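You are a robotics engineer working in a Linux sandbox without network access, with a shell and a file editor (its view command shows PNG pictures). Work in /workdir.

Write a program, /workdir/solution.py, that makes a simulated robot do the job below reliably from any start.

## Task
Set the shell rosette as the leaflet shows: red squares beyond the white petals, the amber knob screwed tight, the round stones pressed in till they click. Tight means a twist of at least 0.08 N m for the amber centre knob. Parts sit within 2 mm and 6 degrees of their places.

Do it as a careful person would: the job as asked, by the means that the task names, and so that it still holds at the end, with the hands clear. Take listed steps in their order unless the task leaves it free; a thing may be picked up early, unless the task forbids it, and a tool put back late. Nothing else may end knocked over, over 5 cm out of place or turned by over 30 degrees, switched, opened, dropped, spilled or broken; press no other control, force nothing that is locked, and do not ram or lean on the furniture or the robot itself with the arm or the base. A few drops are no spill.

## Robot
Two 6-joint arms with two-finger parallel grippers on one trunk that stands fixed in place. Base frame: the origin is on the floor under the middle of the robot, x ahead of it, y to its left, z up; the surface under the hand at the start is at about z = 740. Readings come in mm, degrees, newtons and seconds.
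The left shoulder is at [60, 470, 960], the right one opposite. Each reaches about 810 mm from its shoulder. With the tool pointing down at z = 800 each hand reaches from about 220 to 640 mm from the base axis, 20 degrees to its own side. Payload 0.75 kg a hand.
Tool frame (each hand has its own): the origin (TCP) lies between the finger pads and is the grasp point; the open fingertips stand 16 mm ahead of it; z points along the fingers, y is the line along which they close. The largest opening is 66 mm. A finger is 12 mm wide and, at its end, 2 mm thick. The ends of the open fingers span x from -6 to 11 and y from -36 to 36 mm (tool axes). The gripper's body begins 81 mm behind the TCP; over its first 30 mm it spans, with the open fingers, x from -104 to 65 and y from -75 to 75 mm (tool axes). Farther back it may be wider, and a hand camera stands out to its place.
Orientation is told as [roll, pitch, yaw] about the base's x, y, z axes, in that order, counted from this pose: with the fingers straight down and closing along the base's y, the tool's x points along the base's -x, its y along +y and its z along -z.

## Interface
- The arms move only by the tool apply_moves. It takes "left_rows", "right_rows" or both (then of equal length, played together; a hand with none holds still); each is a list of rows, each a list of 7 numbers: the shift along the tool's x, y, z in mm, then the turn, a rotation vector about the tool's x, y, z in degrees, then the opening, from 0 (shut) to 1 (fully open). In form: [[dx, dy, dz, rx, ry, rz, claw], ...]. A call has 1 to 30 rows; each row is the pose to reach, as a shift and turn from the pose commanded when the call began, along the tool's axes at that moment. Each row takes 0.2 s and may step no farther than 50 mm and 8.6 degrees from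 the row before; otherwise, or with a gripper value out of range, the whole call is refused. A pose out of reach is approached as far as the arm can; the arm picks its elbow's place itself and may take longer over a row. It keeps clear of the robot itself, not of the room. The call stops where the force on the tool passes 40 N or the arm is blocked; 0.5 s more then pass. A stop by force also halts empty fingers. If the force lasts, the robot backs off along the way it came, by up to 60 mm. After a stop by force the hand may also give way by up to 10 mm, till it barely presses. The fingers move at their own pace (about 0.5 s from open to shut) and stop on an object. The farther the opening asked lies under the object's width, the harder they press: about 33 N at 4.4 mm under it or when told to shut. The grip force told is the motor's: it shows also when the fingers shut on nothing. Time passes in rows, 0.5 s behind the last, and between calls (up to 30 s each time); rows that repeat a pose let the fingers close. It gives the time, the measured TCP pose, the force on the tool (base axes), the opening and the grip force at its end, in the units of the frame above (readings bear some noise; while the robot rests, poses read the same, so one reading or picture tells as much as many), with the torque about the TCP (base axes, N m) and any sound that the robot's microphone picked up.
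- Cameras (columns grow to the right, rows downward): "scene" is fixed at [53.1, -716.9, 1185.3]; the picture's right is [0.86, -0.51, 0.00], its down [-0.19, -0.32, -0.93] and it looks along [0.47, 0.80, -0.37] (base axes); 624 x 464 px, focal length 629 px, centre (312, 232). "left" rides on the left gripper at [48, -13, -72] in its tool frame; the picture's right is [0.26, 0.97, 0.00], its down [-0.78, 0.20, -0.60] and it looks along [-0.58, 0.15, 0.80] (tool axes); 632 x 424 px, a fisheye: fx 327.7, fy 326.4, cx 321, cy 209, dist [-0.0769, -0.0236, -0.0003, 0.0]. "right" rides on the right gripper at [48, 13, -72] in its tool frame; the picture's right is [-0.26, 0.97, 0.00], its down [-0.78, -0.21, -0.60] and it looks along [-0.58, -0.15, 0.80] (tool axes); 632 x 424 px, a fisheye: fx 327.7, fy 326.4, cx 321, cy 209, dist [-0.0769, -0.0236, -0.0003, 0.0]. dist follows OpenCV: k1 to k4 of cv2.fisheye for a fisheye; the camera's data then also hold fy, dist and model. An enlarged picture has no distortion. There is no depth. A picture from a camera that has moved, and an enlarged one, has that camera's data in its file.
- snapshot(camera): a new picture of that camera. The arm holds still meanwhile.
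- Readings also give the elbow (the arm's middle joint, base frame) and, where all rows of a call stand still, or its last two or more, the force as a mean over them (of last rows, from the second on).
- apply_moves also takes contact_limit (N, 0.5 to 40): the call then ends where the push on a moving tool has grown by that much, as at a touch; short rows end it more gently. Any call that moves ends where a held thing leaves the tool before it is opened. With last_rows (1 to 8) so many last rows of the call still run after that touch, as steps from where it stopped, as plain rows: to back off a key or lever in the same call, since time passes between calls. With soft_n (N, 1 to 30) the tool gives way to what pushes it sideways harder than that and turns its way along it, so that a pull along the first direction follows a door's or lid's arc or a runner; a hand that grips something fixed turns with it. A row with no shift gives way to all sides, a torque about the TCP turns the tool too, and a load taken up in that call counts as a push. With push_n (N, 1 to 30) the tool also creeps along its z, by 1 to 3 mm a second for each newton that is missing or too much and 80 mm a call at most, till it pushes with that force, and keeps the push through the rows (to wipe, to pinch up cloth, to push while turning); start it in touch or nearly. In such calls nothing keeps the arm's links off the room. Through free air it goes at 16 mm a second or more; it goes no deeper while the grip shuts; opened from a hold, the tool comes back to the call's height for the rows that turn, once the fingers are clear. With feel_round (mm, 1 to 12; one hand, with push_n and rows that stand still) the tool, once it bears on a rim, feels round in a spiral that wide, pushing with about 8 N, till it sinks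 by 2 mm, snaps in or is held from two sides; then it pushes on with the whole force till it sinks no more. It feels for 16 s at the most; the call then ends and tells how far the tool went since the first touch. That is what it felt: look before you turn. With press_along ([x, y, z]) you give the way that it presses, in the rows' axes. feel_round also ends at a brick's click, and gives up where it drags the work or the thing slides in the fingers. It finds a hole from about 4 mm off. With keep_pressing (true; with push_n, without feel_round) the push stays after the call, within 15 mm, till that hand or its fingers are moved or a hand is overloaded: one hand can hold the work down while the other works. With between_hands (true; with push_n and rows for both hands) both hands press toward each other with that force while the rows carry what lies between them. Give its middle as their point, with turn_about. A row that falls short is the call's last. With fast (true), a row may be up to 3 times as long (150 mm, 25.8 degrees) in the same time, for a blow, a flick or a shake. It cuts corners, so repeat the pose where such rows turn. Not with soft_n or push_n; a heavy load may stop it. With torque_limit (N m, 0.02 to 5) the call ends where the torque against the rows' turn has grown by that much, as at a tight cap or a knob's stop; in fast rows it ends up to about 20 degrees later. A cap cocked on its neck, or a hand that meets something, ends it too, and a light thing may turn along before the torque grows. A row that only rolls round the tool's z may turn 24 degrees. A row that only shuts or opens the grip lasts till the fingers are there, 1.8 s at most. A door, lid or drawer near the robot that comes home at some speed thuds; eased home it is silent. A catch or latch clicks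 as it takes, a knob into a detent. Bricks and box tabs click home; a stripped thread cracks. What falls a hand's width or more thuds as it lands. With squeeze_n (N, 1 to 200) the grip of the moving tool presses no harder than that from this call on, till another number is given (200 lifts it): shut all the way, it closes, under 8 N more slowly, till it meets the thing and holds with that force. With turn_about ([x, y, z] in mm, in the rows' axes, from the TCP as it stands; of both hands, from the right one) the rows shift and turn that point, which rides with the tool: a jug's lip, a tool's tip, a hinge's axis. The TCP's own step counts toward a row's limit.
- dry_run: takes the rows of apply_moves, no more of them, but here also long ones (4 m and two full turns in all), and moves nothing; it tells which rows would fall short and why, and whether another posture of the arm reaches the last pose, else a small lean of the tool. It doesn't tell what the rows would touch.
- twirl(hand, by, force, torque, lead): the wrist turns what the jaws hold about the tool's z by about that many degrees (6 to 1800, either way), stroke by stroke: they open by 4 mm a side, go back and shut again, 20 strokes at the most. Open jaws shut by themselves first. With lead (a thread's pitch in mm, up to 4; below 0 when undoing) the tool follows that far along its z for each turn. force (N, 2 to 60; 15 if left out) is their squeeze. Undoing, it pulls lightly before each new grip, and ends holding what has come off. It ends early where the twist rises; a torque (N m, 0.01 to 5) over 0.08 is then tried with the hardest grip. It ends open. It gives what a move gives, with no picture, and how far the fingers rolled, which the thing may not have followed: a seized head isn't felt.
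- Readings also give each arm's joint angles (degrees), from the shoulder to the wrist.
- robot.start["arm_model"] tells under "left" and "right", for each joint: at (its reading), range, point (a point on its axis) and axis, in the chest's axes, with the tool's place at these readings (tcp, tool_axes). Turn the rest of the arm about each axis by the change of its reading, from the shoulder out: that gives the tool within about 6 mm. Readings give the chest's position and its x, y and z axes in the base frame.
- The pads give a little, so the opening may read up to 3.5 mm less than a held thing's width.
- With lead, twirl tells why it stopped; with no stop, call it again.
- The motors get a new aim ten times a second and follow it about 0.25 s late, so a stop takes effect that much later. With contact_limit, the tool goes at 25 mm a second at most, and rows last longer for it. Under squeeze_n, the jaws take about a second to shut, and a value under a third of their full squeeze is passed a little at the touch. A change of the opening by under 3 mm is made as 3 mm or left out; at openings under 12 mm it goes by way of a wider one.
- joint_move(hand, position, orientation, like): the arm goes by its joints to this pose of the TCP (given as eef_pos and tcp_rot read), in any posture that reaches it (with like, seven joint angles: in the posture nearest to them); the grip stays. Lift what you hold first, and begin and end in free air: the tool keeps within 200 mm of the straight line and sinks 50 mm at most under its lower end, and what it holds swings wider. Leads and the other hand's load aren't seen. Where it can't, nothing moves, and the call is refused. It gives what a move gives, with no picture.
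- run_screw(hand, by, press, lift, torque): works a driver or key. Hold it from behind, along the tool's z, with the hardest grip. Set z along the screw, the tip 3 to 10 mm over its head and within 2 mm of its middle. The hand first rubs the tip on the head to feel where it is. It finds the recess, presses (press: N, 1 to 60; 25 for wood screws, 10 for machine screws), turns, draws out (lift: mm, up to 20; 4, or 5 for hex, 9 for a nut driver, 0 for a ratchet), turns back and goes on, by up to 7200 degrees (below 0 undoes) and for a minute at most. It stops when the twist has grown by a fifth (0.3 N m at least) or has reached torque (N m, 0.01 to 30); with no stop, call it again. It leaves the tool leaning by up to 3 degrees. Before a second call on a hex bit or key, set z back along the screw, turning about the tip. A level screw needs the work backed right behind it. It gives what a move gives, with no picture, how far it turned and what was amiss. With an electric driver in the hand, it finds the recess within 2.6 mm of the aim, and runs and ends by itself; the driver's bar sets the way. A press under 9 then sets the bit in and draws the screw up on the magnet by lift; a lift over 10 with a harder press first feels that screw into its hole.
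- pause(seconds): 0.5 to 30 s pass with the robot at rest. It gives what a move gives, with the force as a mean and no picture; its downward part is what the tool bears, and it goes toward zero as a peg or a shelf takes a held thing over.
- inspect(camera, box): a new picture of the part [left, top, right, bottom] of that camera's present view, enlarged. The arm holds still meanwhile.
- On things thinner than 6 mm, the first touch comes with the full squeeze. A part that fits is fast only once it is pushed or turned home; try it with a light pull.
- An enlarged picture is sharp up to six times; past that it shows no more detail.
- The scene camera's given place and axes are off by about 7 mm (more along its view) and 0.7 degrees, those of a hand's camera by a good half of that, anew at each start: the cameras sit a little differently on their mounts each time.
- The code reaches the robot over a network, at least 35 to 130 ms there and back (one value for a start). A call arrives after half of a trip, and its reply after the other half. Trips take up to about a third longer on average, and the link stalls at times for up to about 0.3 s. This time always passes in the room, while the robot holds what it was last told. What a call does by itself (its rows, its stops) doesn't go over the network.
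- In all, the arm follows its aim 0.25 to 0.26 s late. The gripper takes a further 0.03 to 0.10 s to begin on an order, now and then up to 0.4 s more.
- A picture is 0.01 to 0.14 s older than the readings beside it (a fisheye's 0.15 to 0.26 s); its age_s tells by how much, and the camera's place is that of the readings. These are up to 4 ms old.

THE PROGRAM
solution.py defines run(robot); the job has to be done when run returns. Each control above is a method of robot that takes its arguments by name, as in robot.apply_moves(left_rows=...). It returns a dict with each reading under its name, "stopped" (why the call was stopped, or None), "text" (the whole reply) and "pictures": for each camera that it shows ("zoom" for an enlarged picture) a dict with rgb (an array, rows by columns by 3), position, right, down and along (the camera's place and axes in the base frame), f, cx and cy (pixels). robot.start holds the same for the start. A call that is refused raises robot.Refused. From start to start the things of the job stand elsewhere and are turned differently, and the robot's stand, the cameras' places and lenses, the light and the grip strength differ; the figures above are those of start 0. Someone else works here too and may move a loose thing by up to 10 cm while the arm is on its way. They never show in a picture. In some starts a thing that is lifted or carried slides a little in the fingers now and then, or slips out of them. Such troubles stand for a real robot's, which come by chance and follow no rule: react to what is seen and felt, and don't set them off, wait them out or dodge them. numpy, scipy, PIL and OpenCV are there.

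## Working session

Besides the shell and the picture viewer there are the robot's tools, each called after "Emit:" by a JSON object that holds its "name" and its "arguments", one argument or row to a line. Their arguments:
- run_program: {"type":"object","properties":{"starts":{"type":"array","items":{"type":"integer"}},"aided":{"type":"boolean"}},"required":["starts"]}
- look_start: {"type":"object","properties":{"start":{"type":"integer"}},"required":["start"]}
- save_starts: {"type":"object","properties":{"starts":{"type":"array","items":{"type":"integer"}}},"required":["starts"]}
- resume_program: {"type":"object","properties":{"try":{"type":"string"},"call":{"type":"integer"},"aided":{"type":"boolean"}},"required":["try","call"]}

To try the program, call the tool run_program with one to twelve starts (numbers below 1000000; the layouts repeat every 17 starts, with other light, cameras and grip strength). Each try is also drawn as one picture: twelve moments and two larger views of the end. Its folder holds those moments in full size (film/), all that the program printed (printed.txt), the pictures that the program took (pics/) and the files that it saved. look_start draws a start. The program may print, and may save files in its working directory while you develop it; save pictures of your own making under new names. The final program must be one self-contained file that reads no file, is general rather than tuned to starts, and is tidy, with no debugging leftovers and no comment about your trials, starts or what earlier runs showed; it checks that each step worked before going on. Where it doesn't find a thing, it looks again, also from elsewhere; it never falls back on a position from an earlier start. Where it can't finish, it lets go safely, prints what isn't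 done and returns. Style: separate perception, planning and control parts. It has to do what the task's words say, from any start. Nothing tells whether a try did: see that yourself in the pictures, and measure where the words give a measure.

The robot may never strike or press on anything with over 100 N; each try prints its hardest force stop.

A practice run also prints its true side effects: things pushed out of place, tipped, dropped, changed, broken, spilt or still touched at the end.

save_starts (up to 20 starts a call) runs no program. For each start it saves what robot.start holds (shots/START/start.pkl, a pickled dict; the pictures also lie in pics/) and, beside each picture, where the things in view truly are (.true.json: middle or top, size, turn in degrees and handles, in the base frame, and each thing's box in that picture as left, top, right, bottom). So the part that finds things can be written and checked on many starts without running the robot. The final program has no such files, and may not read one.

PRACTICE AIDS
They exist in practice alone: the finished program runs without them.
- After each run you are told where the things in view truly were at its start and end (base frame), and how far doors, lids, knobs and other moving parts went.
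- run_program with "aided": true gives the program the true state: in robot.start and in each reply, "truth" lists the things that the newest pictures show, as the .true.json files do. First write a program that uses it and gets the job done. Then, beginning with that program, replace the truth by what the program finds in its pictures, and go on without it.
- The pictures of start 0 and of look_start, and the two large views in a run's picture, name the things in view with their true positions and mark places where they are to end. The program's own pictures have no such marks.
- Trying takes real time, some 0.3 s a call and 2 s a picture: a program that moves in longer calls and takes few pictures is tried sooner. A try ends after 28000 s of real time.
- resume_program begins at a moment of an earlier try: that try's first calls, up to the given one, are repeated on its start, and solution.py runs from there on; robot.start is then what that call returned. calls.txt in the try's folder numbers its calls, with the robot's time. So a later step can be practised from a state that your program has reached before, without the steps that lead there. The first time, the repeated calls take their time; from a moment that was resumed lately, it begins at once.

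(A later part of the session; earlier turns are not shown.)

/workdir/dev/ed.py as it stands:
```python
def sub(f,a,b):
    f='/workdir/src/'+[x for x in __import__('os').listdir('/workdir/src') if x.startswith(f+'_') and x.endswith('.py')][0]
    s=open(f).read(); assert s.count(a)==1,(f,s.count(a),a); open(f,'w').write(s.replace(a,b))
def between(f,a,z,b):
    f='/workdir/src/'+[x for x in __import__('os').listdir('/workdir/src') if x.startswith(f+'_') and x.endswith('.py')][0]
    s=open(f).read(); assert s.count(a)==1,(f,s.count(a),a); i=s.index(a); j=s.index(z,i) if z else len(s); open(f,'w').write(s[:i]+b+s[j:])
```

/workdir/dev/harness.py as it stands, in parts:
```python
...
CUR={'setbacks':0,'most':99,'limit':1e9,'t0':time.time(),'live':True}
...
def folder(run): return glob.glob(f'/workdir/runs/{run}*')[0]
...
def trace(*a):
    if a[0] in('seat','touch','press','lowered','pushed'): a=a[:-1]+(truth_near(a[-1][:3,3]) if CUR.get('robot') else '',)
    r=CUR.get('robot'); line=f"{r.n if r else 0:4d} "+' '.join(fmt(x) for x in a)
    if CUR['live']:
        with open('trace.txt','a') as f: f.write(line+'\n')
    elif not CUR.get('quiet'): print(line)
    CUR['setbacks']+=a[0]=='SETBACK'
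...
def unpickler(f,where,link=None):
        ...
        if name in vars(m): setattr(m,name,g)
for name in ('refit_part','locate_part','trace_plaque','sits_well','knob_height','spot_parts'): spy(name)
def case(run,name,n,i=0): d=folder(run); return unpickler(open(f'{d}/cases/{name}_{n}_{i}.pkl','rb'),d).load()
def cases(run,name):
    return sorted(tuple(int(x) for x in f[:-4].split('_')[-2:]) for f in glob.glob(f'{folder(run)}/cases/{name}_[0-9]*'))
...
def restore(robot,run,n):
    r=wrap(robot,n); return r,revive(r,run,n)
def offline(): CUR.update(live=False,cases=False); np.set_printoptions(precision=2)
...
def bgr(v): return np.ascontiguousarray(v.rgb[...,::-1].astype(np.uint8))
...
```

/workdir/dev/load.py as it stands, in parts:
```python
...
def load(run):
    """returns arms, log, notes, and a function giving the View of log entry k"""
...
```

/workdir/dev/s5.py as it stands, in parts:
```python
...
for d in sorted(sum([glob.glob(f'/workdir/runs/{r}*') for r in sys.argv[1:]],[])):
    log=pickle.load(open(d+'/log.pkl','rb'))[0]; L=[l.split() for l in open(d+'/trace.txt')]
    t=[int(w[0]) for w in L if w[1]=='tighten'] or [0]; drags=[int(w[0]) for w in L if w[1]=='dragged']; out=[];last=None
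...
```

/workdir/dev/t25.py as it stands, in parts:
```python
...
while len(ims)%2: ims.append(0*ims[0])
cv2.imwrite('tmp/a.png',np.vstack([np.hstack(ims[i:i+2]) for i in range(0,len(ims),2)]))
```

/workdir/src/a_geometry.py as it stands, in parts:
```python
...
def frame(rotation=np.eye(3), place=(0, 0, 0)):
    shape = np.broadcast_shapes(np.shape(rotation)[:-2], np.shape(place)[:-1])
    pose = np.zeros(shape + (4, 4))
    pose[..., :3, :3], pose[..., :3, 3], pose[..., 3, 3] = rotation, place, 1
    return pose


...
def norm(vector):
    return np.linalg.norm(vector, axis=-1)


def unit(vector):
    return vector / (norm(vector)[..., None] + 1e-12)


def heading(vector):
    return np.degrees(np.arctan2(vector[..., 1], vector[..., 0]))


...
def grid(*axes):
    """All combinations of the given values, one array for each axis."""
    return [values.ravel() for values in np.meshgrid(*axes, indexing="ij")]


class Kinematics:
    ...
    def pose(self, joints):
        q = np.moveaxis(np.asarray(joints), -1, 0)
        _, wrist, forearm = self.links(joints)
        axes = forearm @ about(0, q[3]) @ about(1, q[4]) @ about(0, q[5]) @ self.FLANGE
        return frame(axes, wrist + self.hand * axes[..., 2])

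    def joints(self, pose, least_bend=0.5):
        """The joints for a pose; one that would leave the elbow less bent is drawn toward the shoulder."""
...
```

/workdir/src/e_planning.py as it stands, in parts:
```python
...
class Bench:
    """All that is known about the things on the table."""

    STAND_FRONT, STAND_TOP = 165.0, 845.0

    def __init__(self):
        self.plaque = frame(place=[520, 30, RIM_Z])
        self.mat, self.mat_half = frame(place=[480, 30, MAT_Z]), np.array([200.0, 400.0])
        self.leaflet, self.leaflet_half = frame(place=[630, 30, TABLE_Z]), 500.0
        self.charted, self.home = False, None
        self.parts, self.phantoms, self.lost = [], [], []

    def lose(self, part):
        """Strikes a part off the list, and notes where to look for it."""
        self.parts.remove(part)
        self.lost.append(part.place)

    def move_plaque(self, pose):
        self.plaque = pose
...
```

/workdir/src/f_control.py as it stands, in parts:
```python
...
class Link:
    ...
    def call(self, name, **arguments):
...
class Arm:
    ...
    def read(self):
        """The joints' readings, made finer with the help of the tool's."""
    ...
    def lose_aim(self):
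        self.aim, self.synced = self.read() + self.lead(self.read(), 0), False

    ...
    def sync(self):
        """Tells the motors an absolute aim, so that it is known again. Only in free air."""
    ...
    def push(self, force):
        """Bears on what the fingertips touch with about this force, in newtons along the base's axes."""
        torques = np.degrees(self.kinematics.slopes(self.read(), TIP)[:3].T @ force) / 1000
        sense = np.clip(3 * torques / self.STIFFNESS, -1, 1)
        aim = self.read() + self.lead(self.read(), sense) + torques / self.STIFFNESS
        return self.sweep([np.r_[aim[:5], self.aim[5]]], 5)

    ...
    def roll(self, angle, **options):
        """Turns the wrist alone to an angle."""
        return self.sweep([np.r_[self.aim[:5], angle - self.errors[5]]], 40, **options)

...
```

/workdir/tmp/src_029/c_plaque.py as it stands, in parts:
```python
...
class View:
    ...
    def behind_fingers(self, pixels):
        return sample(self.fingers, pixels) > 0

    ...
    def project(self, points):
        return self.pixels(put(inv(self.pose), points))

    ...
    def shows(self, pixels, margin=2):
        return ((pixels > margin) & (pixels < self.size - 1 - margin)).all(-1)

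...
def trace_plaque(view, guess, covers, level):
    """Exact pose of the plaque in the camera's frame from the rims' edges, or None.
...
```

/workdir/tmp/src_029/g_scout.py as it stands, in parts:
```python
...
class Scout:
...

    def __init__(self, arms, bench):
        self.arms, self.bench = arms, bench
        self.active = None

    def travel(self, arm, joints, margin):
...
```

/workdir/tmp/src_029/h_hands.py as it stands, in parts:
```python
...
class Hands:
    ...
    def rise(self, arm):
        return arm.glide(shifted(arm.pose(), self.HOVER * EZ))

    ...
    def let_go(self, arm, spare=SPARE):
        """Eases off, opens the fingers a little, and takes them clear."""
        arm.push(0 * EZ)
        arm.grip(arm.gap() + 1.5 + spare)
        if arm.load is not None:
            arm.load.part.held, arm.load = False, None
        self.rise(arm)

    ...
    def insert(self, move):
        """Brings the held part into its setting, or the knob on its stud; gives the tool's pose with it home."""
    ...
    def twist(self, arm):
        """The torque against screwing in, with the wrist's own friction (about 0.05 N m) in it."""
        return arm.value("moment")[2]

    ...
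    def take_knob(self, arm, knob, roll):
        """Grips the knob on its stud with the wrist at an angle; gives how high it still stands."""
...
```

```bash
cd /workdir; cat > dev/t26.py <<'EOF'
"""knob's dome from above over a run"""
from harness import *
globals().update({k:v for k,v in M.items() if not k.startswith('__')})
offline(); CUR['quiet']=1; rows=[]
for run in sys.argv[1:]:
    lines=open(folder(run)+'/trace.txt').read().splitlines()
    t=max(int(l.split()[0]) for l in lines if ' tighten ' in l); drags=[int(l.split()[0]) for l in lines if ' dragged ' in l]
    C=[]
    for n,i in cases(run,'trace_plaque'):
        if n<t-12 or i: continue
        (v,guess,covers,level),_=case(run,'trace_plaque',n)
        P=v.pose@guess; top=put(P,[0,0,20]); d=v.pose[:3,3]-top
        px=v.project(put(P,CUBE*[14,14,0]+[0,0,18]))
        if not v.shows(px).all() or v.behind_fingers(px[None]).any(): continue
        C.append((n,np.degrees(np.arccos(unit(d)[2])),v.focal/norm(d)))
    good=[c for c in C if c[1]<48 and c[2]>2.5]
    pick=[good[int(k)] for k in np.linspace(0,len(good)-1,5)]
    print(run,t,drags,[(n,round(a),round(s,1)) for n,a,s in pick]); ims=[]
    for n,_,_ in pick:
        (v,guess,covers,level),_=case(run,'trace_plaque',n); l=trace_plaque(v,guess,covers,level); plaque=v.pose@(guess if l is None else l); im=bgr(v)
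        x,y=np.meshgrid(np.linspace(-16,16,300),np.linspace(16,-16,300))
        r=np.hypot(x,y); z=19.3+9.9*np.sqrt(np.clip(1-(r/12.7)**2,0,1))-5+0.6
        P=np.stack([x,y,z],-1); px=v.project(put(plaque,P.reshape(-1,3))).reshape(*P.shape[:2],2).astype(np.float32)
        u=cv2.remap(im,px[...,0],px[...,1],cv2.INTER_CUBIC).astype(np.float32)
        g=np.log(u[...,1]+5); m=(r<12).astype(np.float32); b=cv2.GaussianBlur(g*m,(0,0),25)/(cv2.GaussianBlur(m,(0,0),25)+1e-6)
        ims.append(np.clip(128+700*(cv2.GaussianBlur(g,(0,0),2)-b),0,255).astype(np.uint8))
    rows.append(np.hstack(ims))
cv2.imwrite('tmp/a.png',np.vstack(rows))
EOF
python3 dev/t26.py 029_start25 029_start29 029_start17 029_start21
```

```text
029_start25 252 [100, 734, 924] [(244, 24, np.float64(3.8)), (728, 38, np.float64(3.3)), (739, 36, np.float64(3.3)), (915, 39, np.float64(3.3)), (929, 37, np.float64(3.3))]
029_start29 362 [164, 231, 393, 714, 950] [(354, 25, np.float64(4.4)), (354, 25, np.float64(4.4)), (422, 19, np.float64(5.0)), (422, 19, np.float64(5.0)), (449, 43, np.float64(4.1))]
029_start17 262 [96, 651, 840] [(256, 22, np.float64(3.9)), (287, 41, np.float64(4.4)), (645, 28, np.float64(3.4)), (656, 25, np.float64(3.4)), (845, 30, np.float64(3.3))]
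029_start21 305 [99, 174, 698, 884] [(296, 25, np.float64(3.7)), (328, 41, np.float64(4.1)), (703, 32, np.float64(3.3)), (878, 43, np.float64(4.0)), (891, 21, np.float64(2.5))]
```

View /workdir/tmp/a.png

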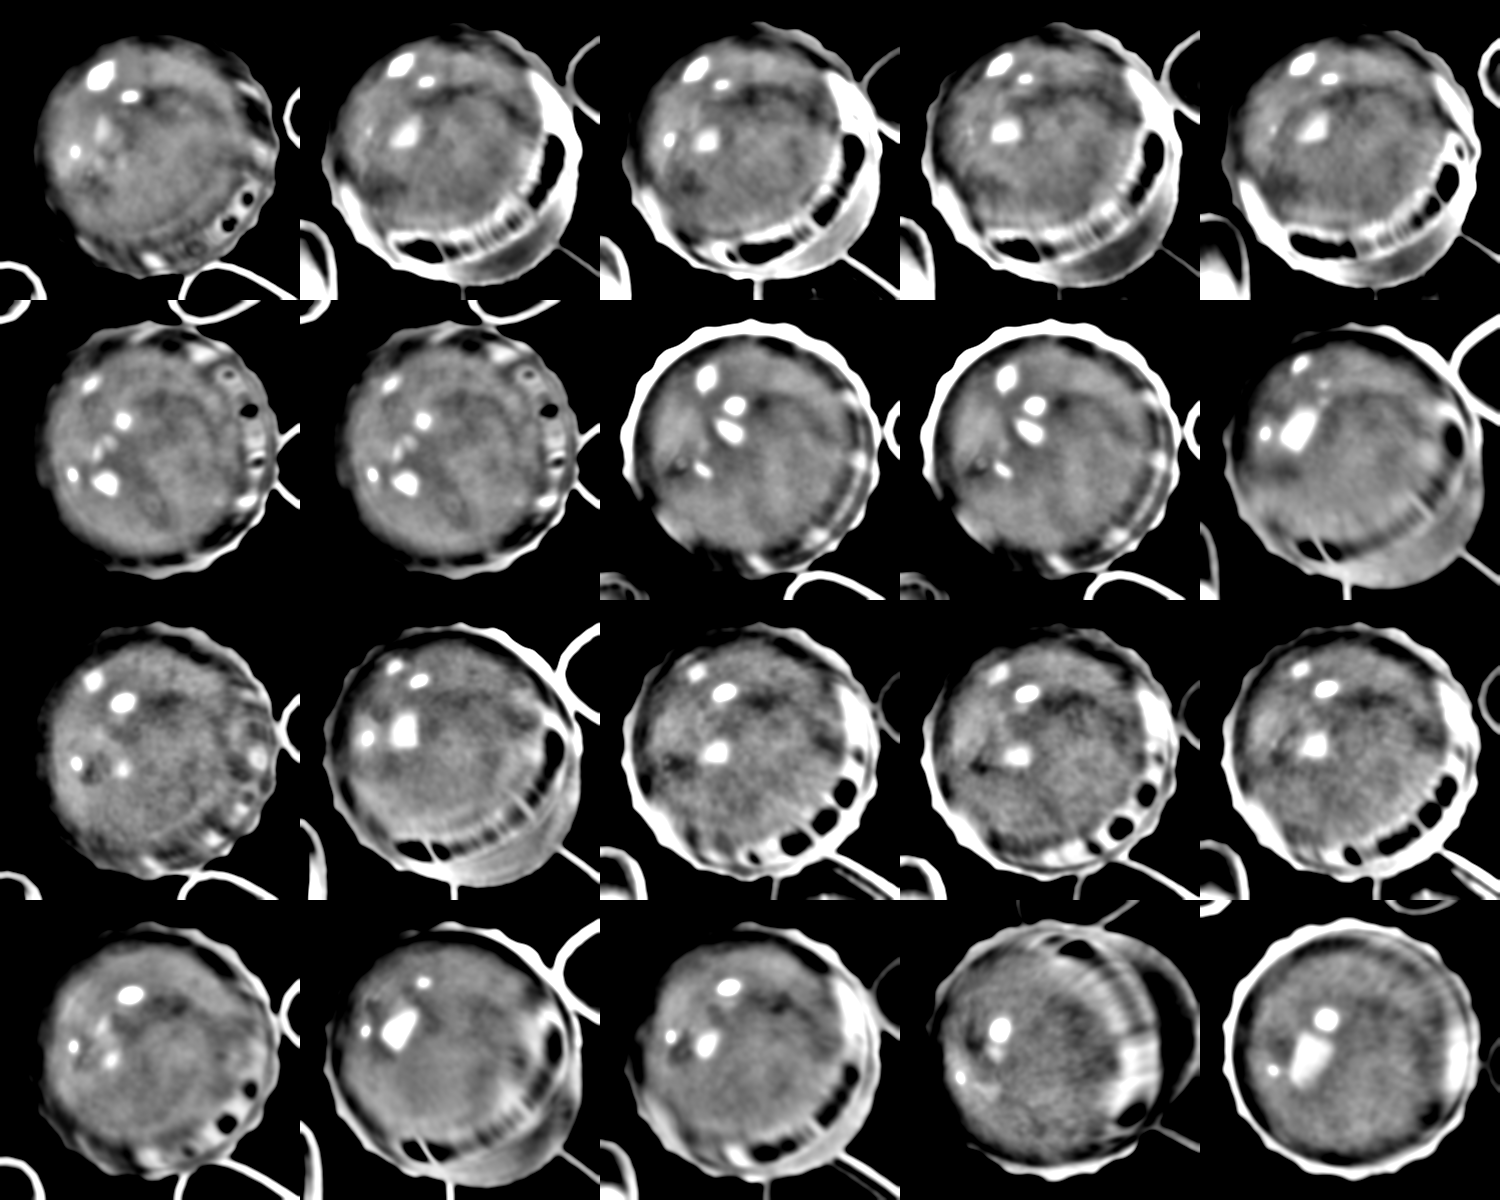

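```bash
cd /workdir; cat > solution.py <<'EOF'
import sys; sys.path[:0]=['/workdir/src','/workdir/dev']
from harness import *
from i_job import *
def scan(job,arm,steps,size):
    s=arm.joints()[5]; out=[]; a0=arm.aim[5]+arm.errors[5]
    for k in range(1,steps+1):
        arm.roll(a0+size*k); out.append(f'{arm.joints()[5]-s:.0f}:{job.hands.twist(arm):.2f}')
    print(' '.join(out)); print('   plaque yaw',arm.link.state['truth'][0]['yaw'])
def run(robot):
    r,job=restore(robot,'029_start25',255)
    knob=next(p for p in job.bench.parts if p.shape is KNOB)
    arm=job.scout.active; arm.sync()
    def take(): print('height',job.hands.take_knob(arm,knob,0),heading(job.bench.plaque[:3,0]),r.n); arm.push(-9*EZ)
    def twirl(**k):
        rep=arm.link.call('twirl',hand=arm.name,**k); print(k,[l for l in rep['text'].splitlines() if not l.startswith(('left_','right_','chest','truth'))][:6]); arm.lose_aim(); arm.opening=arm.gap(); job.hands.rise(arm); arm.sync()
    take(); twirl(by=45,torque=0.12,force=30)
    take(); twirl(by=45,torque=0.25,force=60)
    take(); scan(job,arm,30,-2); job.hands.let_go(arm)
    take(); scan(job,arm,45,1.5); job.hands.let_go(arm)
    take(); scan(job,arm,20,1.5); job.hands.let_go(arm)
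    take(); job.hands.let_go(arm)
EOF
```

```text
(no output)
```

Emit:
{"name": "resume_program", "arguments": {
  "try": "029_start25",
  "call": 255,
  "aided": true
}}

```text
start 25: the program crashed; ended at 691 s after 28 calls; force stops 0; side effects: none; picture: runs/034_start25/film.png
truly, at the start (base frame, mm): round plaque middle [526.0, 67.0, 764.0], turned -85.0 degrees; white shell petal middle [482.0, 367.0, 757.0], turned -73.0 degrees; red square stone middle [567.0, -198.0, 757.0], turned 70.0 degrees; pink shell petal middle [420.0, 238.0, 757.0], turned -5.0 degrees; blue square stone middle [419.0, -157.0, 757.0], turned 109.0 degrees; white shell petal middle [363.0, 296.0, 757.0], turned -172.0 degrees; red square stone middle [478.0, -170.0, 757.0], turned 7.0 degrees; pink shell petal middle [641.0, 249.0, 751.0], turned 97.0 degrees; blue square stone middle [610.0, -86.0, 757.0], turned 149.0 degrees; white shell petal middle [543.0, 409.0, 747.0], turned 0.0 degrees; red square stone middle [610.0, -201.0, 757.0], turned 133.0 degrees; pink shell petal middle [491.0, 267.0, 757.0], turned 6.0 degrees; blue square stone middle [523.0, -114.0, 757.0], turned -86.0 degrees; teal round stone middle [331.0, 240.0, 757.0], turned 78.0 degrees; teal round stone middle [322.0, 192.0, 757.0], turned -2.0 degrees; teal round stone middle [362.0, 108.0, 757.0], turned -85.0 degrees
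truly, at the end (base frame, mm): round plaque middle [486.0, 114.0, 764.0], turned -102.0 degrees; red square stone middle [566.0, -198.0, 757.0], turned 70.0 degrees; pink shell petal middle [420.0, 239.0, 757.0], turned -5.0 degrees; blue square stone middle [418.0, -156.0, 757.0], turned 109.0 degrees; white shell petal middle [362.0, 297.0, 757.0], turned -172.0 degrees; red square stone middle [477.0, -170.0, 757.0], turned 7.0 degrees; pink shell petal middle [641.0, 251.0, 751.0], turned 98.0 degrees; blue square stone middle [609.0, -85.0, 757.0], turned 149.0 degrees; red square stone middle [609.0, -200.0, 757.0], turned 133.0 degrees; pink shell petal middle [490.0, 267.0, 757.0], turned 6.0 degrees; blue square stone middle [522.0, -113.0, 757.0], turned -86.0 degrees; teal round stone middle [330.0, 241.0, 757.0], turned 78.0 degrees; teal round stone middle [321.0, 193.0, 757.0], turned -2.0 degrees; teal round stone middle [361.0, 109.0, 757.0], turned -85.0 degrees; teal round stone middle [366.0, 52.0, 757.0], turned -85.0 degrees; teal round stone middle [349.0, 7.0, 757.0], turned 25.0 degrees
height 0.5532576665397073 6.465771564124205 264
{'by': 45, 'torque': 0.12, 'force': 30} ['time: 649.2', 'fingers rolled: 0.0', 'strokes: 2', 'stopped: the twist at the wrist rose to the torque asked for']
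height 0.5705050208697457 6.35321458508548 277
{'by': 45, 'torque': 0.25, 'force': 60} ['time: 683.5', 'fingers rolled: 45.0', 'strokes: 2']
Traceback (most recent call last):
  File "solution.py", line 18, in run
    take(); scan(job,arm,30,-2); job.hands.let_go(arm)
    ~~~~^^
  File "solution.py", line 13, in take
    def take(): print('height',job.hands.take_knob(arm,knob,0),heading(job.bench.plaque[:3,0]),r.n); arm.push(-9*EZ)
                               ~~~~~~~~~~~~~~~~~~~^^^^^^^^^^^^
  File "/workdir/src/h_hands.py", line 220, in take_knob
    height = knob_height(view, self.scout.check_plaque(view))
                               ~~~~~~~~~~~~~~~~~~~~~~~^^^^^^
  File "/workdir/src/g_scout.py", line 178, in check_plaque
    raise Setback("the plaque isn't where it was seen")
f_control.Setback: the plaque isn't where it was seen
```

```bash
cd /workdir; cat src/a_geometry.py; cat dev/build.py; cat dev/full.py; cat dev/ed.py; cat > /tmp/q.py <<'EOF'
import sys; sys.path[:0]=['/workdir/dev']
from harness import *
globals().update({k:v for k,v in M.items() if not k.startswith('__')})
offline(); seen=set()
for d in sorted(glob.glob('runs/0*_start*'))[::-1]:
    s=int(d.split('start')[1])
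    cks=sorted(int(f.split('/')[-1][:-4]) for f in glob.glob(d+'/ck/[0-9]*.pkl'))
    if s%17 in seen or not cks or cks[0]>120: continue
    seen.add(s%17)
    b=unpickler(open(f'{d}/ck/{cks[0]}.pkl','rb'),d,None).load()['scout'].bench
    print(s,s%17,cks[0],b.plaque[:2,3].round(),b.mat[:2,3].round(),b.mat_half.round(),round(heading(b.mat[:3,0])),b.leaflet[:2,3].round(),round(heading(b.leaflet[:3,0])),round(b.leaflet_half),len(b.parts))
EOF
python3 /tmp/q.py
```

```text
"""Sets the shell rosette: knob, petals, round stones and squares, in the leaflet's order.

Lengths are in mm and angles in degrees; poses are 4 x 4 matrices in the base frame.
"""
import itertools

import cv2
import numpy as np
from scipy import ndimage, optimize

# ======================================================================================
# Geometry
# ======================================================================================

EX, EY, EZ = np.eye(3)
DOWN = np.diag([-1.0, 1.0, -1.0])
CUBE = np.array(list(itertools.product((-1, 1), repeat=3)))


def rot(vector):
    """Rotation matrix of a rotation vector."""
    return cv2.Rodrigues(np.radians(np.asarray(vector, float)))[0]


def rotvec(matrix):
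    return np.degrees(cv2.Rodrigues(np.ascontiguousarray(matrix[:3, :3]))[0].ravel())


def about(axis, angle):
    """Rotation matrices about the coordinate axis 0, 1 or 2, for one angle or many."""
    angle = np.radians(angle)
    i, j = (axis + 1) % 3, (axis + 2) % 3
    matrix = np.zeros(np.shape(angle) + (3, 3))
    matrix[..., axis, axis] = 1
    matrix[..., i, i] = matrix[..., j, j] = np.cos(angle)
    matrix[..., j, i] = np.sin(angle)
    matrix[..., i, j] = -matrix[..., j, i]
    return matrix


def frame(rotation=np.eye(3), place=(0, 0, 0)):
    shape = np.broadcast_shapes(np.shape(rotation)[:-2], np.shape(place)[:-1])
    pose = np.zeros(shape + (4, 4))
    pose[..., :3, :3], pose[..., :3, 3], pose[..., 3, 3] = rotation, place, 1
    return pose


def inv(pose):
    back = np.swapaxes(pose[..., :3, :3], -1, -2)
    return frame(back, -(back @ pose[..., :3, 3:])[..., 0])


def put(pose, points):
    return np.asarray(points) @ pose[:3, :3].T + pose[:3, 3]


def shifted(pose, shift):
    return frame(pose[..., :3, :3], pose[..., :3, 3] + shift)


def nudged(pose, change):
    """The pose shifted by change[:3] and turned about its own origin by change[3:]."""
    return frame(rot(change[3:6]) @ pose[:3, :3], pose[:3, 3] + change[:3])


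def offset(pose, goal):
    """The change that nudges the pose to the goal."""
    return np.r_[goal[:3, 3] - pose[:3, 3], rotvec(goal[:3, :3] @ pose[:3, :3].T)]


def norm(vector):
    return np.linalg.norm(vector, axis=-1)


def unit(vector):
    return vector / (norm(vector)[..., None] + 1e-12)


def heading(vector):
    return np.degrees(np.arctan2(vector[..., 1], vector[..., 0]))


def angle_between(a, b):
    return np.degrees(np.arccos(np.clip((unit(a) * unit(b)).sum(-1), -1, 1)))


def wrapped(angle, period=360):
    return (angle + period / 2) % period - period / 2


def grid(*axes):
    """All combinations of the given values, one array for each axis."""
    return [values.ravel() for values in np.meshgrid(*axes, indexing="ij")]


class Kinematics:
    """Waist, shoulder, elbow, forearm roll, wrist pitch and wrist roll of one arm."""

    LOW = np.array([-170, -95, 8, -165, 12, -168.0])
    HIGH = np.array([170, 66, 165, 165, 121, 168.0])
    FLANGE = about(1, -90) @ DOWN

    def __init__(self, model, chest):
        points = np.array(model["point"]) + chest
        upper = points[3] - points[1]
        self.shoulder = points[1]
        self.upper, self.fore = norm(upper), norm(points[5] - points[3])
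        self.hand = norm(np.array(model["tcp"]) + chest - points[5])
        self.crank = np.degrees(np.arctan2(norm(upper[:2]), upper[2])) - model["at"][1]

    def links(self, joints):
        """Elbow, wrist and the forearm's axes."""
        q = np.moveaxis(np.asarray(joints), -1, 0)
        waist = about(2, q[0])
        elbow = self.shoulder + self.upper * (waist @ about(1, q[1] + self.crank))[..., 2]
        forearm = waist @ about(1, q[1] + q[2] - 90)
        return elbow, elbow + self.fore * forearm[..., 0], forearm

    def pose(self, joints):
        q = np.moveaxis(np.asarray(joints), -1, 0)
        _, wrist, forearm = self.links(joints)
        axes = forearm @ about(0, q[3]) @ about(1, q[4]) @ about(0, q[5]) @ self.FLANGE
        return frame(axes, wrist + self.hand * axes[..., 2])

    def joints(self, pose, least_bend=0.5):
        """The joints for a pose; one that would leave the elbow less bent is drawn toward the shoulder."""
        wrist = pose[..., :3, 3] - self.hand * pose[..., :3, 2] - self.shoulder
        span = np.clip(norm(wrist), 60, norm(self.upper * EX + self.fore * about(2, least_bend)[..., 0]))
        slope = np.arctan2(norm(wrist[..., :2]), wrist[..., 2])
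        lift, drop = (np.arccos((a * a + span * span - b * b) / (2 * a * span))
                      for a, b in ((self.upper, self.fore), (self.fore, self.upper)))
        waist, shoulder = heading(wrist), np.degrees(slope - lift) - self.crank
        pitch = np.degrees(slope + drop)
        forearm = about(2, waist) @ about(1, pitch - 90)
        m = np.swapaxes(forearm, -1, -2) @ pose[..., :3, :3] @ self.FLANGE.T
        hand = np.degrees([np.arctan2(m[..., 1, 0], -m[..., 2, 0]),
                           np.arccos(np.clip(m[..., 0, 0], -1, 1)),
                           np.arctan2(m[..., 0, 1], m[..., 0, 2])])
        return np.stack([waist, shoulder, pitch - shoulder, *hand], -1)

    def slopes(self, joints, point=np.zeros(3)):
        """How a point of the tool shifts and turns for a degree of each joint, one column each."""
        here, *moved = self.pose(joints + 0.01 * np.eye(7, 6, -1)) @ frame(place=point)
        return np.array([offset(here, pose) for pose in moved]).T / 0.01

    def slack(self, joints):
        """How far the joints are from their nearest limit; negative when out of reach."""
        room = np.minimum(joints - self.LOW, self.HIGH - joints).min(-1)
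        return np.minimum(room, joints[..., 2] - self.crank - 16)
"""concatenate src into one file, without the tracing"""
import ast,glob,re,sys
def is_trace(n): return isinstance(n,ast.Expr) and isinstance(n.value,ast.Call) and getattr(n.value.func,'id','') in('trace','checkpoint')
out=[]
for f in sorted(glob.glob('/workdir/src/[a-i]_*.py')):
    s=open(f).read(); drop=set()
    for n in ast.walk(ast.parse(s)):
        if is_trace(n) or isinstance(n,ast.If) and len(n.body)==1 and is_trace(n.body[0]) and not n.orelse \
           or isinstance(n,ast.ImportFrom) and n.names[0].name=='*':
            drop|=set(range(n.lineno,n.end_lineno+1))
    out.append('\n'.join(l for i,l in enumerate(s.split('\n'),1) if i not in drop).strip('\n'))
text='\n\n\n'.join(out)+'\n'
text=re.sub(r'(# ={20,}\n#[^\n]*\n# ={20,}\n)\n+(?=[A-Z_, ]+ =)',r'\1\n',text)
ast.parse(text); assert 'trace(' not in text and 'checkpoint' not in text
open(sys.argv[1] if len(sys.argv)>1 else '/workdir/solution.py','w').write(text); print(text.count('\n'),'lines')
import sys; sys.path[:0]=['/workdir/src','/workdir/dev']
from harness import *
def run(robot): go(robot,most=14,limit=3000)
def sub(f,a,b):
    f='/workdir/src/'+[x for x in __import__('os').listdir('/workdir/src') if x.startswith(f+'_') and x.endswith('.py')][0]
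    s=open(f).read(); assert s.count(a)==1,(f,s.count(a),a); open(f,'w').write(s.replace(a,b))
def between(f,a,z,b):
    f='/workdir/src/'+[x for x in __import__('os').listdir('/workdir/src') if x.startswith(f+'_') and x.endswith('.py')][0]
    s=open(f).read(); assert s.count(a)==1,(f,s.count(a),a); i=s.index(a); j=s.index(z,i) if z else len(s); open(f,'w').write(s[:i]+b+s[j:])
31 14 90 [526.  77.] [485.  76.] [160. 311.] 0 [711. 161.] 5 211 19
30 13 87 [487.  27.] [445.  27.] [160. 310.] 0 [644.   5.] 8 213 19
29 12 92 [580. -26.] [539. -26.] [161. 311.] 0 [ 752. -121.] 11 215 19
27 10 88 [480.  78.] [440.  77.] [160. 311.] 0 [666. 162.] -11 234 19
26 9 85 [488.  19.] [447.  19.] [161. 310.] 1 [635. 115.] -4 211 19
25 8 90 [520.  67.] [479.  63.] [161. 312.] 5 [722.  42.] 7 212 19
23 6 92 [486. 121.] [443. 123.] [163. 311.] -1 [661. 120.] -1 214 19
21 4 88 [481.  17.] [444.  33.] [161. 311.] -2 [640.  70.] -4 220 19
20 3 95 [552.  56.] [479.  57.] [161. 311.] -1 [715. 151.] -10 215 19
19 2 87 [559.  -2.] [492.  25.] [160. 310.] 0 [732.  24.] -3 212 19
18 1 100 [535. -22.] [496. -23.] [161. 312.] 0 [730. -23.] 0 211 19
17 0 87 [480.  36.] [439.  36.] [160. 312.] 0 [651. 117.] 1 211 19
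7 7 88 [534.  52.] [494.  49.] [161. 311.] 3 [709.  33.] 10 215 19
5 5 91 [477. 125.] [436. 125.] [161. 310.] 0 [634. 185.] -1 211 19
16 16 87 [537.  -5.] [496.  -6.] [161. 311.] 0 [720.   8.] -9 214 19
15 15 91 [502. -40.] [436. -33.] [161. 311.] 1 [652.  77.] -7 213 19
11 11 89 [488.  76.] [435. 118.] [162. 311.] -2 [652. 108.] 0 214 19
```

View /workdir/runs/029_start29/film.png

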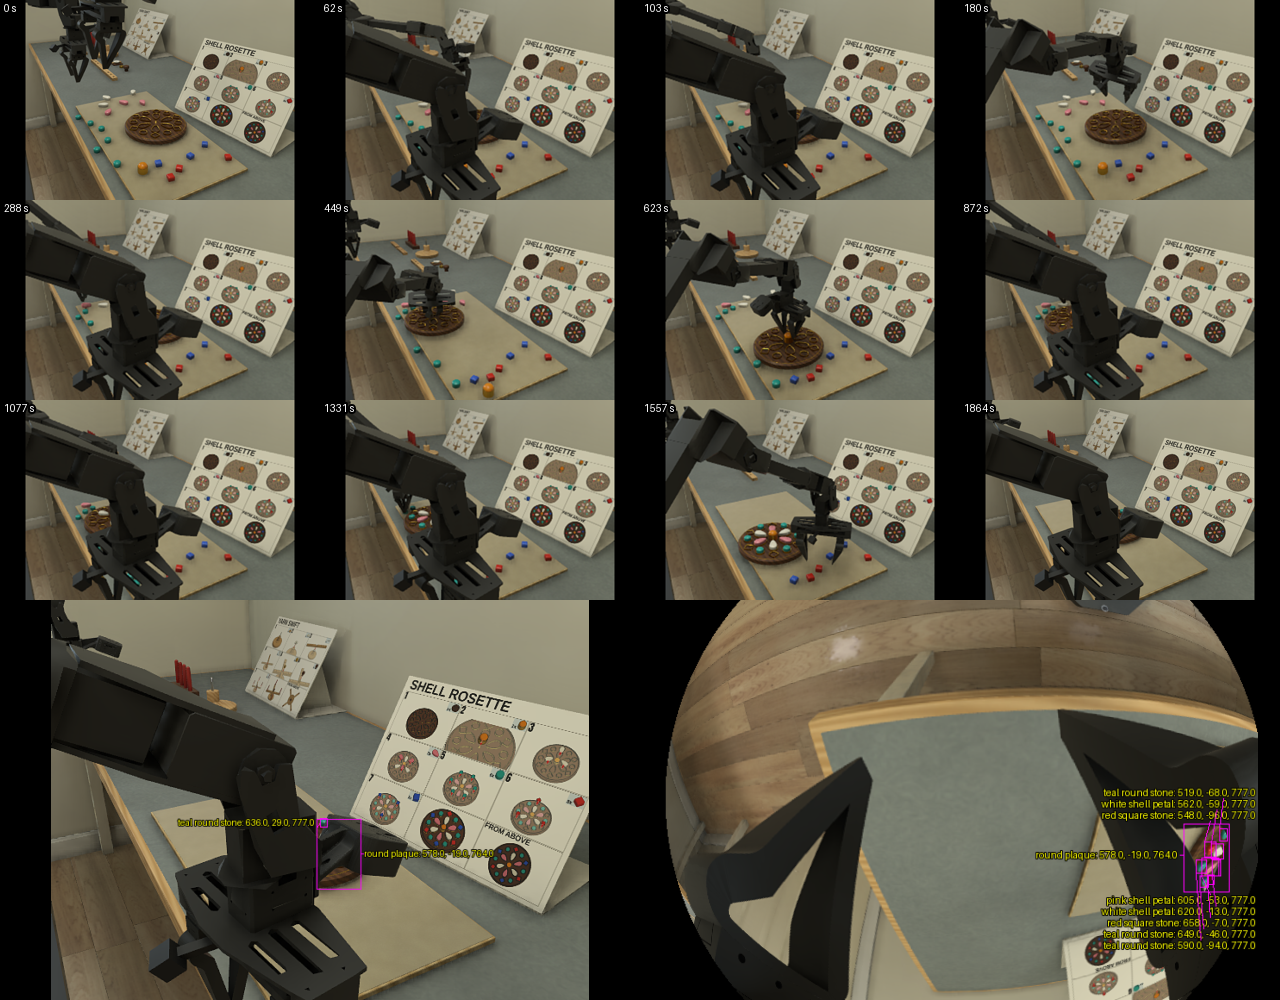

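```bash
cd /workdir; ls runs/029_start29 runs/029_start29/film; ls start0/pics shots | head -40; python3 -c "
import json;d=json.load(open('shots/0/pics/000_scene.true.json')) if __import__('os').path.exists('shots/0/pics/000_scene.true.json') else None
print(json.dumps(d)[:1500])"
```

```text
runs/029_start29:
calls.txt
cases
ck
film
film.png
log.pkl
pics
printed.txt
solution.py
trace.txt
v

runs/029_start29/film:
00_0s.png
01_62s.png
02_103s.png
03_180s.png
04_288s.png
05_449s.png
06_623s.png
07_872s.png
08_1077s.png
09_1331s.png
10_1557s.png
11_1864s.png
shots:
0
1
10
11
12
13
14
15
16
2
3
4
5
6
7
8
9

start0/pics:
000_left.json
000_left.png
000_right.json
000_right.png
000_scene.json
000_scene.png
{"time_s": 0.0, "things": [{"name": "round plaque", "centre": [480.0, 35.0, 764.0], "size": [210.0, 209.0, 29.0], "yaw": -91.0, "tilt": 0, "foot_top_z": [750.0, 779.0], "box": [226, 252, 366, 324]}, {"name": "white shell petal", "centre": [447.0, 304.0, 757.0], "size": [40.0, 22.0, 15.0], "yaw": 28.0, "tilt": 0, "foot_top_z": [750.0, 765.0], "box": [201, 229, 218, 242]}, {"name": "red square stone", "centre": [499.0, -203.0, 757.0], "size": [18.0, 18.0, 15.0], "yaw": 156.0, "tilt": 0, "foot_top_z": [750.0, 765.0], "box": [396, 350, 414, 367]}, {"name": "pink shell petal", "centre": [375.0, 183.0, 757.0], "size": [40.0, 22.0, 15.0], "yaw": 178.0, "tilt": 0, "foot_top_z": [750.0, 765.0], "box": [183, 261, 207, 275]}, {"name": "blue square stone", "centre": [390.0, -97.0, 757.0], "size": [18.0, 18.0, 15.0], "yaw": -70.0, "tilt": 0, "foot_top_z": [750.0, 765.0], "box": [277, 334, 296, 352]}, {"name": "white shell petal", "centre": [358.0, 278.0, 757.0], "size": [40.0, 22.0, 15.0], "yaw": -176.0, "tilt": 0, "foot_top_z": [750.0, 765.0], "box": [154, 244, 177, 257]}, {"name": "red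 square stone", "centre": [383.0, -266.0, 757.0], "size": [18.0, 18.0, 15.0], "yaw": -121.0, "tilt": 0, "foot_top_z": [750.0, 765.0], "box": [349, 406, 367, 426]}, {"name": "pink shell petal", "centre": [551.0, 190.0, 757.0], "size": [40.0, 22.0, 15.0], "yaw": -59.0, "tilt": 0, "foot_top_z": [750.0, 765.0], "box": [278, 240, 298, 252]}, {"name": "blue square stone", "centre": [553.0, -134.0, 757.0], "size"
```

View /workdir/start0/pics/000_scene.png

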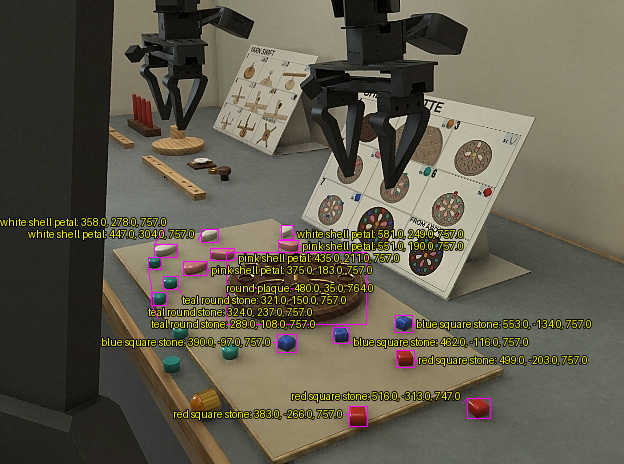

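```bash
cd /workdir; python3 -c "
import json,glob
for f in glob.glob('shots/0/pics/*.true.json'):
    d=json.load(open(f)); print(f,list(d.keys()),set(k for t in d['things'] for k in t),[t['name'] for t in d['things']])"; ls runs/029_start29/pics | head -5;  ls runs/029_start29/pics | wc -l; du -sh runs; df -h /workdir | tail -1
```

```text
shots/0/pics/000_scene.true.json ['time_s', 'things'] {'yaw', 'tilt', 'foot_top_z', 'box', 'centre', 'size', 'name'} ['round plaque', 'white shell petal', 'red square stone', 'pink shell petal', 'blue square stone', 'white shell petal', 'red square stone', 'pink shell petal', 'blue square stone', 'white shell petal', 'red square stone', 'pink shell petal', 'blue square stone', 'teal round stone', 'teal round stone', 'teal round stone']
shots/0/pics/000_right.true.json ['time_s', 'things'] {'yaw', 'tilt', 'foot_top_z', 'box', 'centre', 'size', 'name'} ['round plaque', 'white shell petal', 'red square stone', 'pink shell petal', 'blue square stone', 'white shell petal', 'red square stone', 'pink shell petal', 'blue square stone', 'white shell petal', 'red square stone', 'pink shell petal', 'blue square stone', 'teal round stone', 'teal round stone', 'teal round stone']
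shots/0/pics/000_left.true.json ['time_s', 'things'] {'yaw', 'tilt', 'foot_top_z', 'box', 'centre', 'size', 'name'} ['round plaque', 'white shell petal', 'red square stone', 'pink shell petal', 'blue square stone', 'white shell petal', 'red square stone', 'pink shell petal', 'blue square stone', 'white shell petal', 'red square stone', 'pink shell petal', 'blue square stone', 'teal round stone', 'teal round stone', 'teal round stone']
000_left.json
000_left.png
000_right.json
000_right.png
000_scene.json
332
7.8G	runs
/dev/vda        252G  9.3G   72G  12% /
```

```bash
cd /workdir; ls tmp | head -80; ls pics | head; python3 - <<'EOF'
import cv2,numpy as np,glob
a=cv2.imread('runs/029_start29/film/03_180s.png'); print(a.shape)
f=sorted(glob.glob('runs/029_start29/pics/*.png')); print(f[-3:])
b=cv2.imread(f[-1]); print(b.shape)
h,w=a.shape[:2]
c=cv2.resize(a[int(.45*h):int(.8*h),int(.6*w):],None,fx=3.5,fy=3.5,interpolation=cv2.INTER_CUBIC)
b=cv2.resize(b,(c.shape[0],c.shape[0]))
cv2.imwrite('tmp/a.png',np.hstack([c,b]))
EOF
```

```text
a.png
b.png
b0.png
built.py
cal.pkl
d.py
k.py
leads_026_start4.pkl
leads_026_start6.pkl
m0.png
m1.png
m2.png
n.py
plaque.pkl
refit0.pkl
refit1.pkl
sh.py
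sole.py
src_026
src_028
src_029
t.py
t4.pkl
(400, 640, 3)
['runs/029_start29/pics/984_zoom.png', 'runs/029_start29/pics/990_zoom.png', 'runs/029_start29/pics/998_zoom.png']
(632, 632, 3)
```

View /workdir/tmp/a.png

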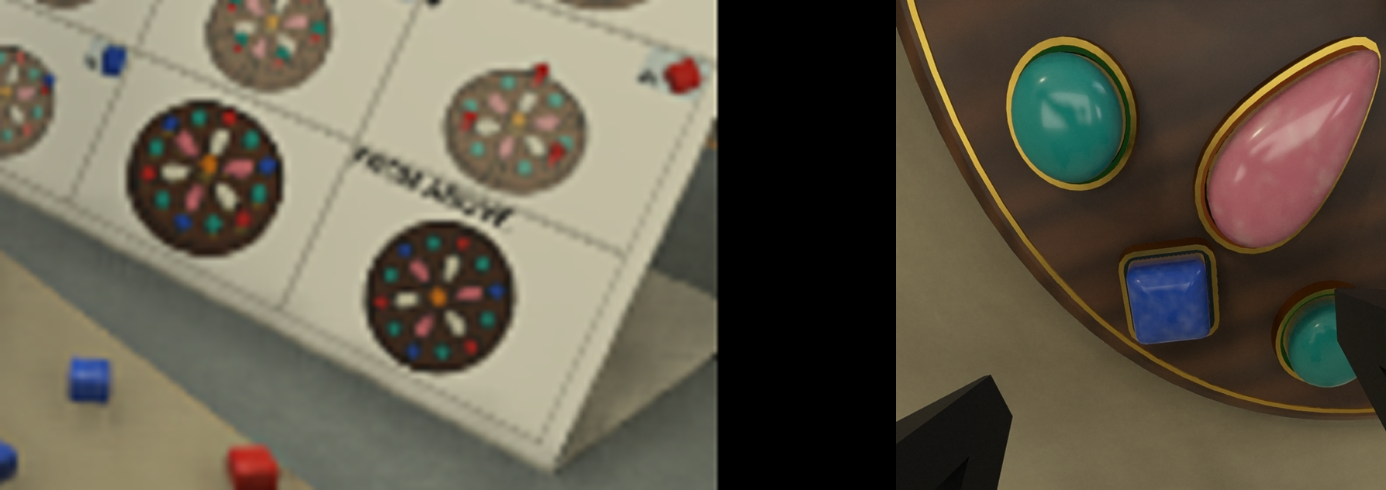

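```bash
cd /workdir; cat > /tmp/e.py <<'EOF'
import sys; sys.path.insert(0,'/workdir/dev')
from ed import *
between('e','''    STAND_FRONT, STAND_TOP''','''        self.charted, self.home''','''    STAND_FRONT, STAND_TOP = 165.0, 845.0

    def __init__(self):
        """Till the bench is charted, all beyond the hands' reach counts as taken up, and the mat as endless."""
        self.plaque = None
        self.mat, self.mat_half = frame(place=MAT_Z * EZ), np.full(2, 1e3)
        self.leaflet, self.leaflet_half = frame(place=[630, 0, TABLE_Z]), 1e3
''')
sub('g','''    def __init__(self, arms, bench):
        self.arms, self.bench = arms, bench
        self.active = None
''','''    FIRST_LOOKS = np.transpose(grid([520, 400], [0, 150, -150], [RIM_Z]))

    def __init__(self, arms, bench):
        self.arms, self.bench = arms, bench
        self.active = None
''')
EOF
grep -n "bench.plaque\|self.plaque" src/e_planning.py | head -20; awk 'length>120 {print FILENAME":"FNR": "$0}' src/*.py | grep -v "trace("
```

```text
29:        self.plaque = frame(place=[520, 30, RIM_Z])
41:        self.plaque = pose
67:        return norm(points[..., :2] - self.plaque[:2, 3]) - PLAQUE_RADIUS
227:    spot = bench.plaque[:3, 3] + (11 - RIM_HEIGHT) * EZ
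257:    away = (points - bench.plaque[:3, 3])[..., :2]
300:    seatings = costs((bench.plaque @ ends)[:, None] @ grasps.tools, -4, least_room=-2) + np.where(grasps.seating, 0, np.inf)
342:    places, length = bench.plaque[:3, 3] + shifts, norm(shifts)
364:    tools = frame(axes, bench.plaque[:3, 3] + (height[:, None] - RIM_HEIGHT) * EZ - (axes @ anchors[..., None])[..., 0])
365:    costs, start = np.array([(tilt / 30) ** 2 + height / 10] * len(arms)), bench.plaque
src/d_parts.py:72:         slopes = slopes * outline_odds(colours, view.mat, colour, pitch / scale, 1.5 / scale, floor > 0 and colour != "amber")
src/d_parts.py:253:     pose, share = max((refit_part(view, "amber", guess, stiffness, plaque[2, 3]) for guess in guesses), key=lambda fit: fit[1])
src/d_parts.py:308:     steps = (rise > 0.22) & (np.roll(light, -2, 0) > -0.1) & (depth > 20) & (depth < 200) & (np.roll(light, 4, 0) > -0.9)
src/e_planning.py:57:         return [MAT_Z] * int(edge < 20 and brim > -15) + [TABLE_Z] * int(edge > -20) + [RIM_Z - RIM_HEIGHT] * int(brim < 10)
src/e_planning.py:300:     seatings = costs((bench.plaque @ ends)[:, None] @ grasps.tools, -4, least_room=-2) + np.where(grasps.seating, 0, np.inf)
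src/f_control.py:157:             self.trim[(self.sense > 0) * 1, range(6)] += 0.3 * np.clip(here - self.joints(), -0.4, 0.4) * (np.abs(run) > 1.2)
src/f_control.py:202:         return self.follow([joints - self.SHOULDER * depth / self.kinematics.slopes(joints, TIP)[2, 1]], 4, self.SHOULDER)
src/g_scout.py:55:         local = trace_plaque(view, guess, covers, self.bench.charted and angle_between((view.pose @ guess)[:3, 2], EZ) < 0.1)
src/g_scout.py:56:         upright = local is not None and angle_between((view.pose @ local)[:3, 2], EZ) < (4 if self.bench.charted else 12)
src/g_scout.py:141:             if (bench.off_leaflet(place) < 0 or bench.off_mat(place) > 160 or not on_plaque and bench.off_plaque(place) < 0
src/g_scout.py:216:             return slant - np.minimum(novelty, 60) / 12 + 3 * (clear < 8) + part.tries * np.sin(part.tries * joints[:, 5])
src/i_job.py:22:         return [part for part in self.bench.parts if part.seat is not None and not part.fast and part.presses < most_presses]
src/i_job.py:63:             elif self.in_reach([part] if part.stranded else [p for p in bench.loose(*self.TEAMS[part.colour]) if not p.stranded]):
src/i_job.py:172:         missing = [f"{len(self.bench.free_seats(colour))} {colour} to set" for colour in SHAPES if self.bench.free_seats(colour)]
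src/i_job.py:174:         print("The rosette is set." if self.done and not missing else "Not done: " + (", ".join(missing) or "the last check") + ".")
```

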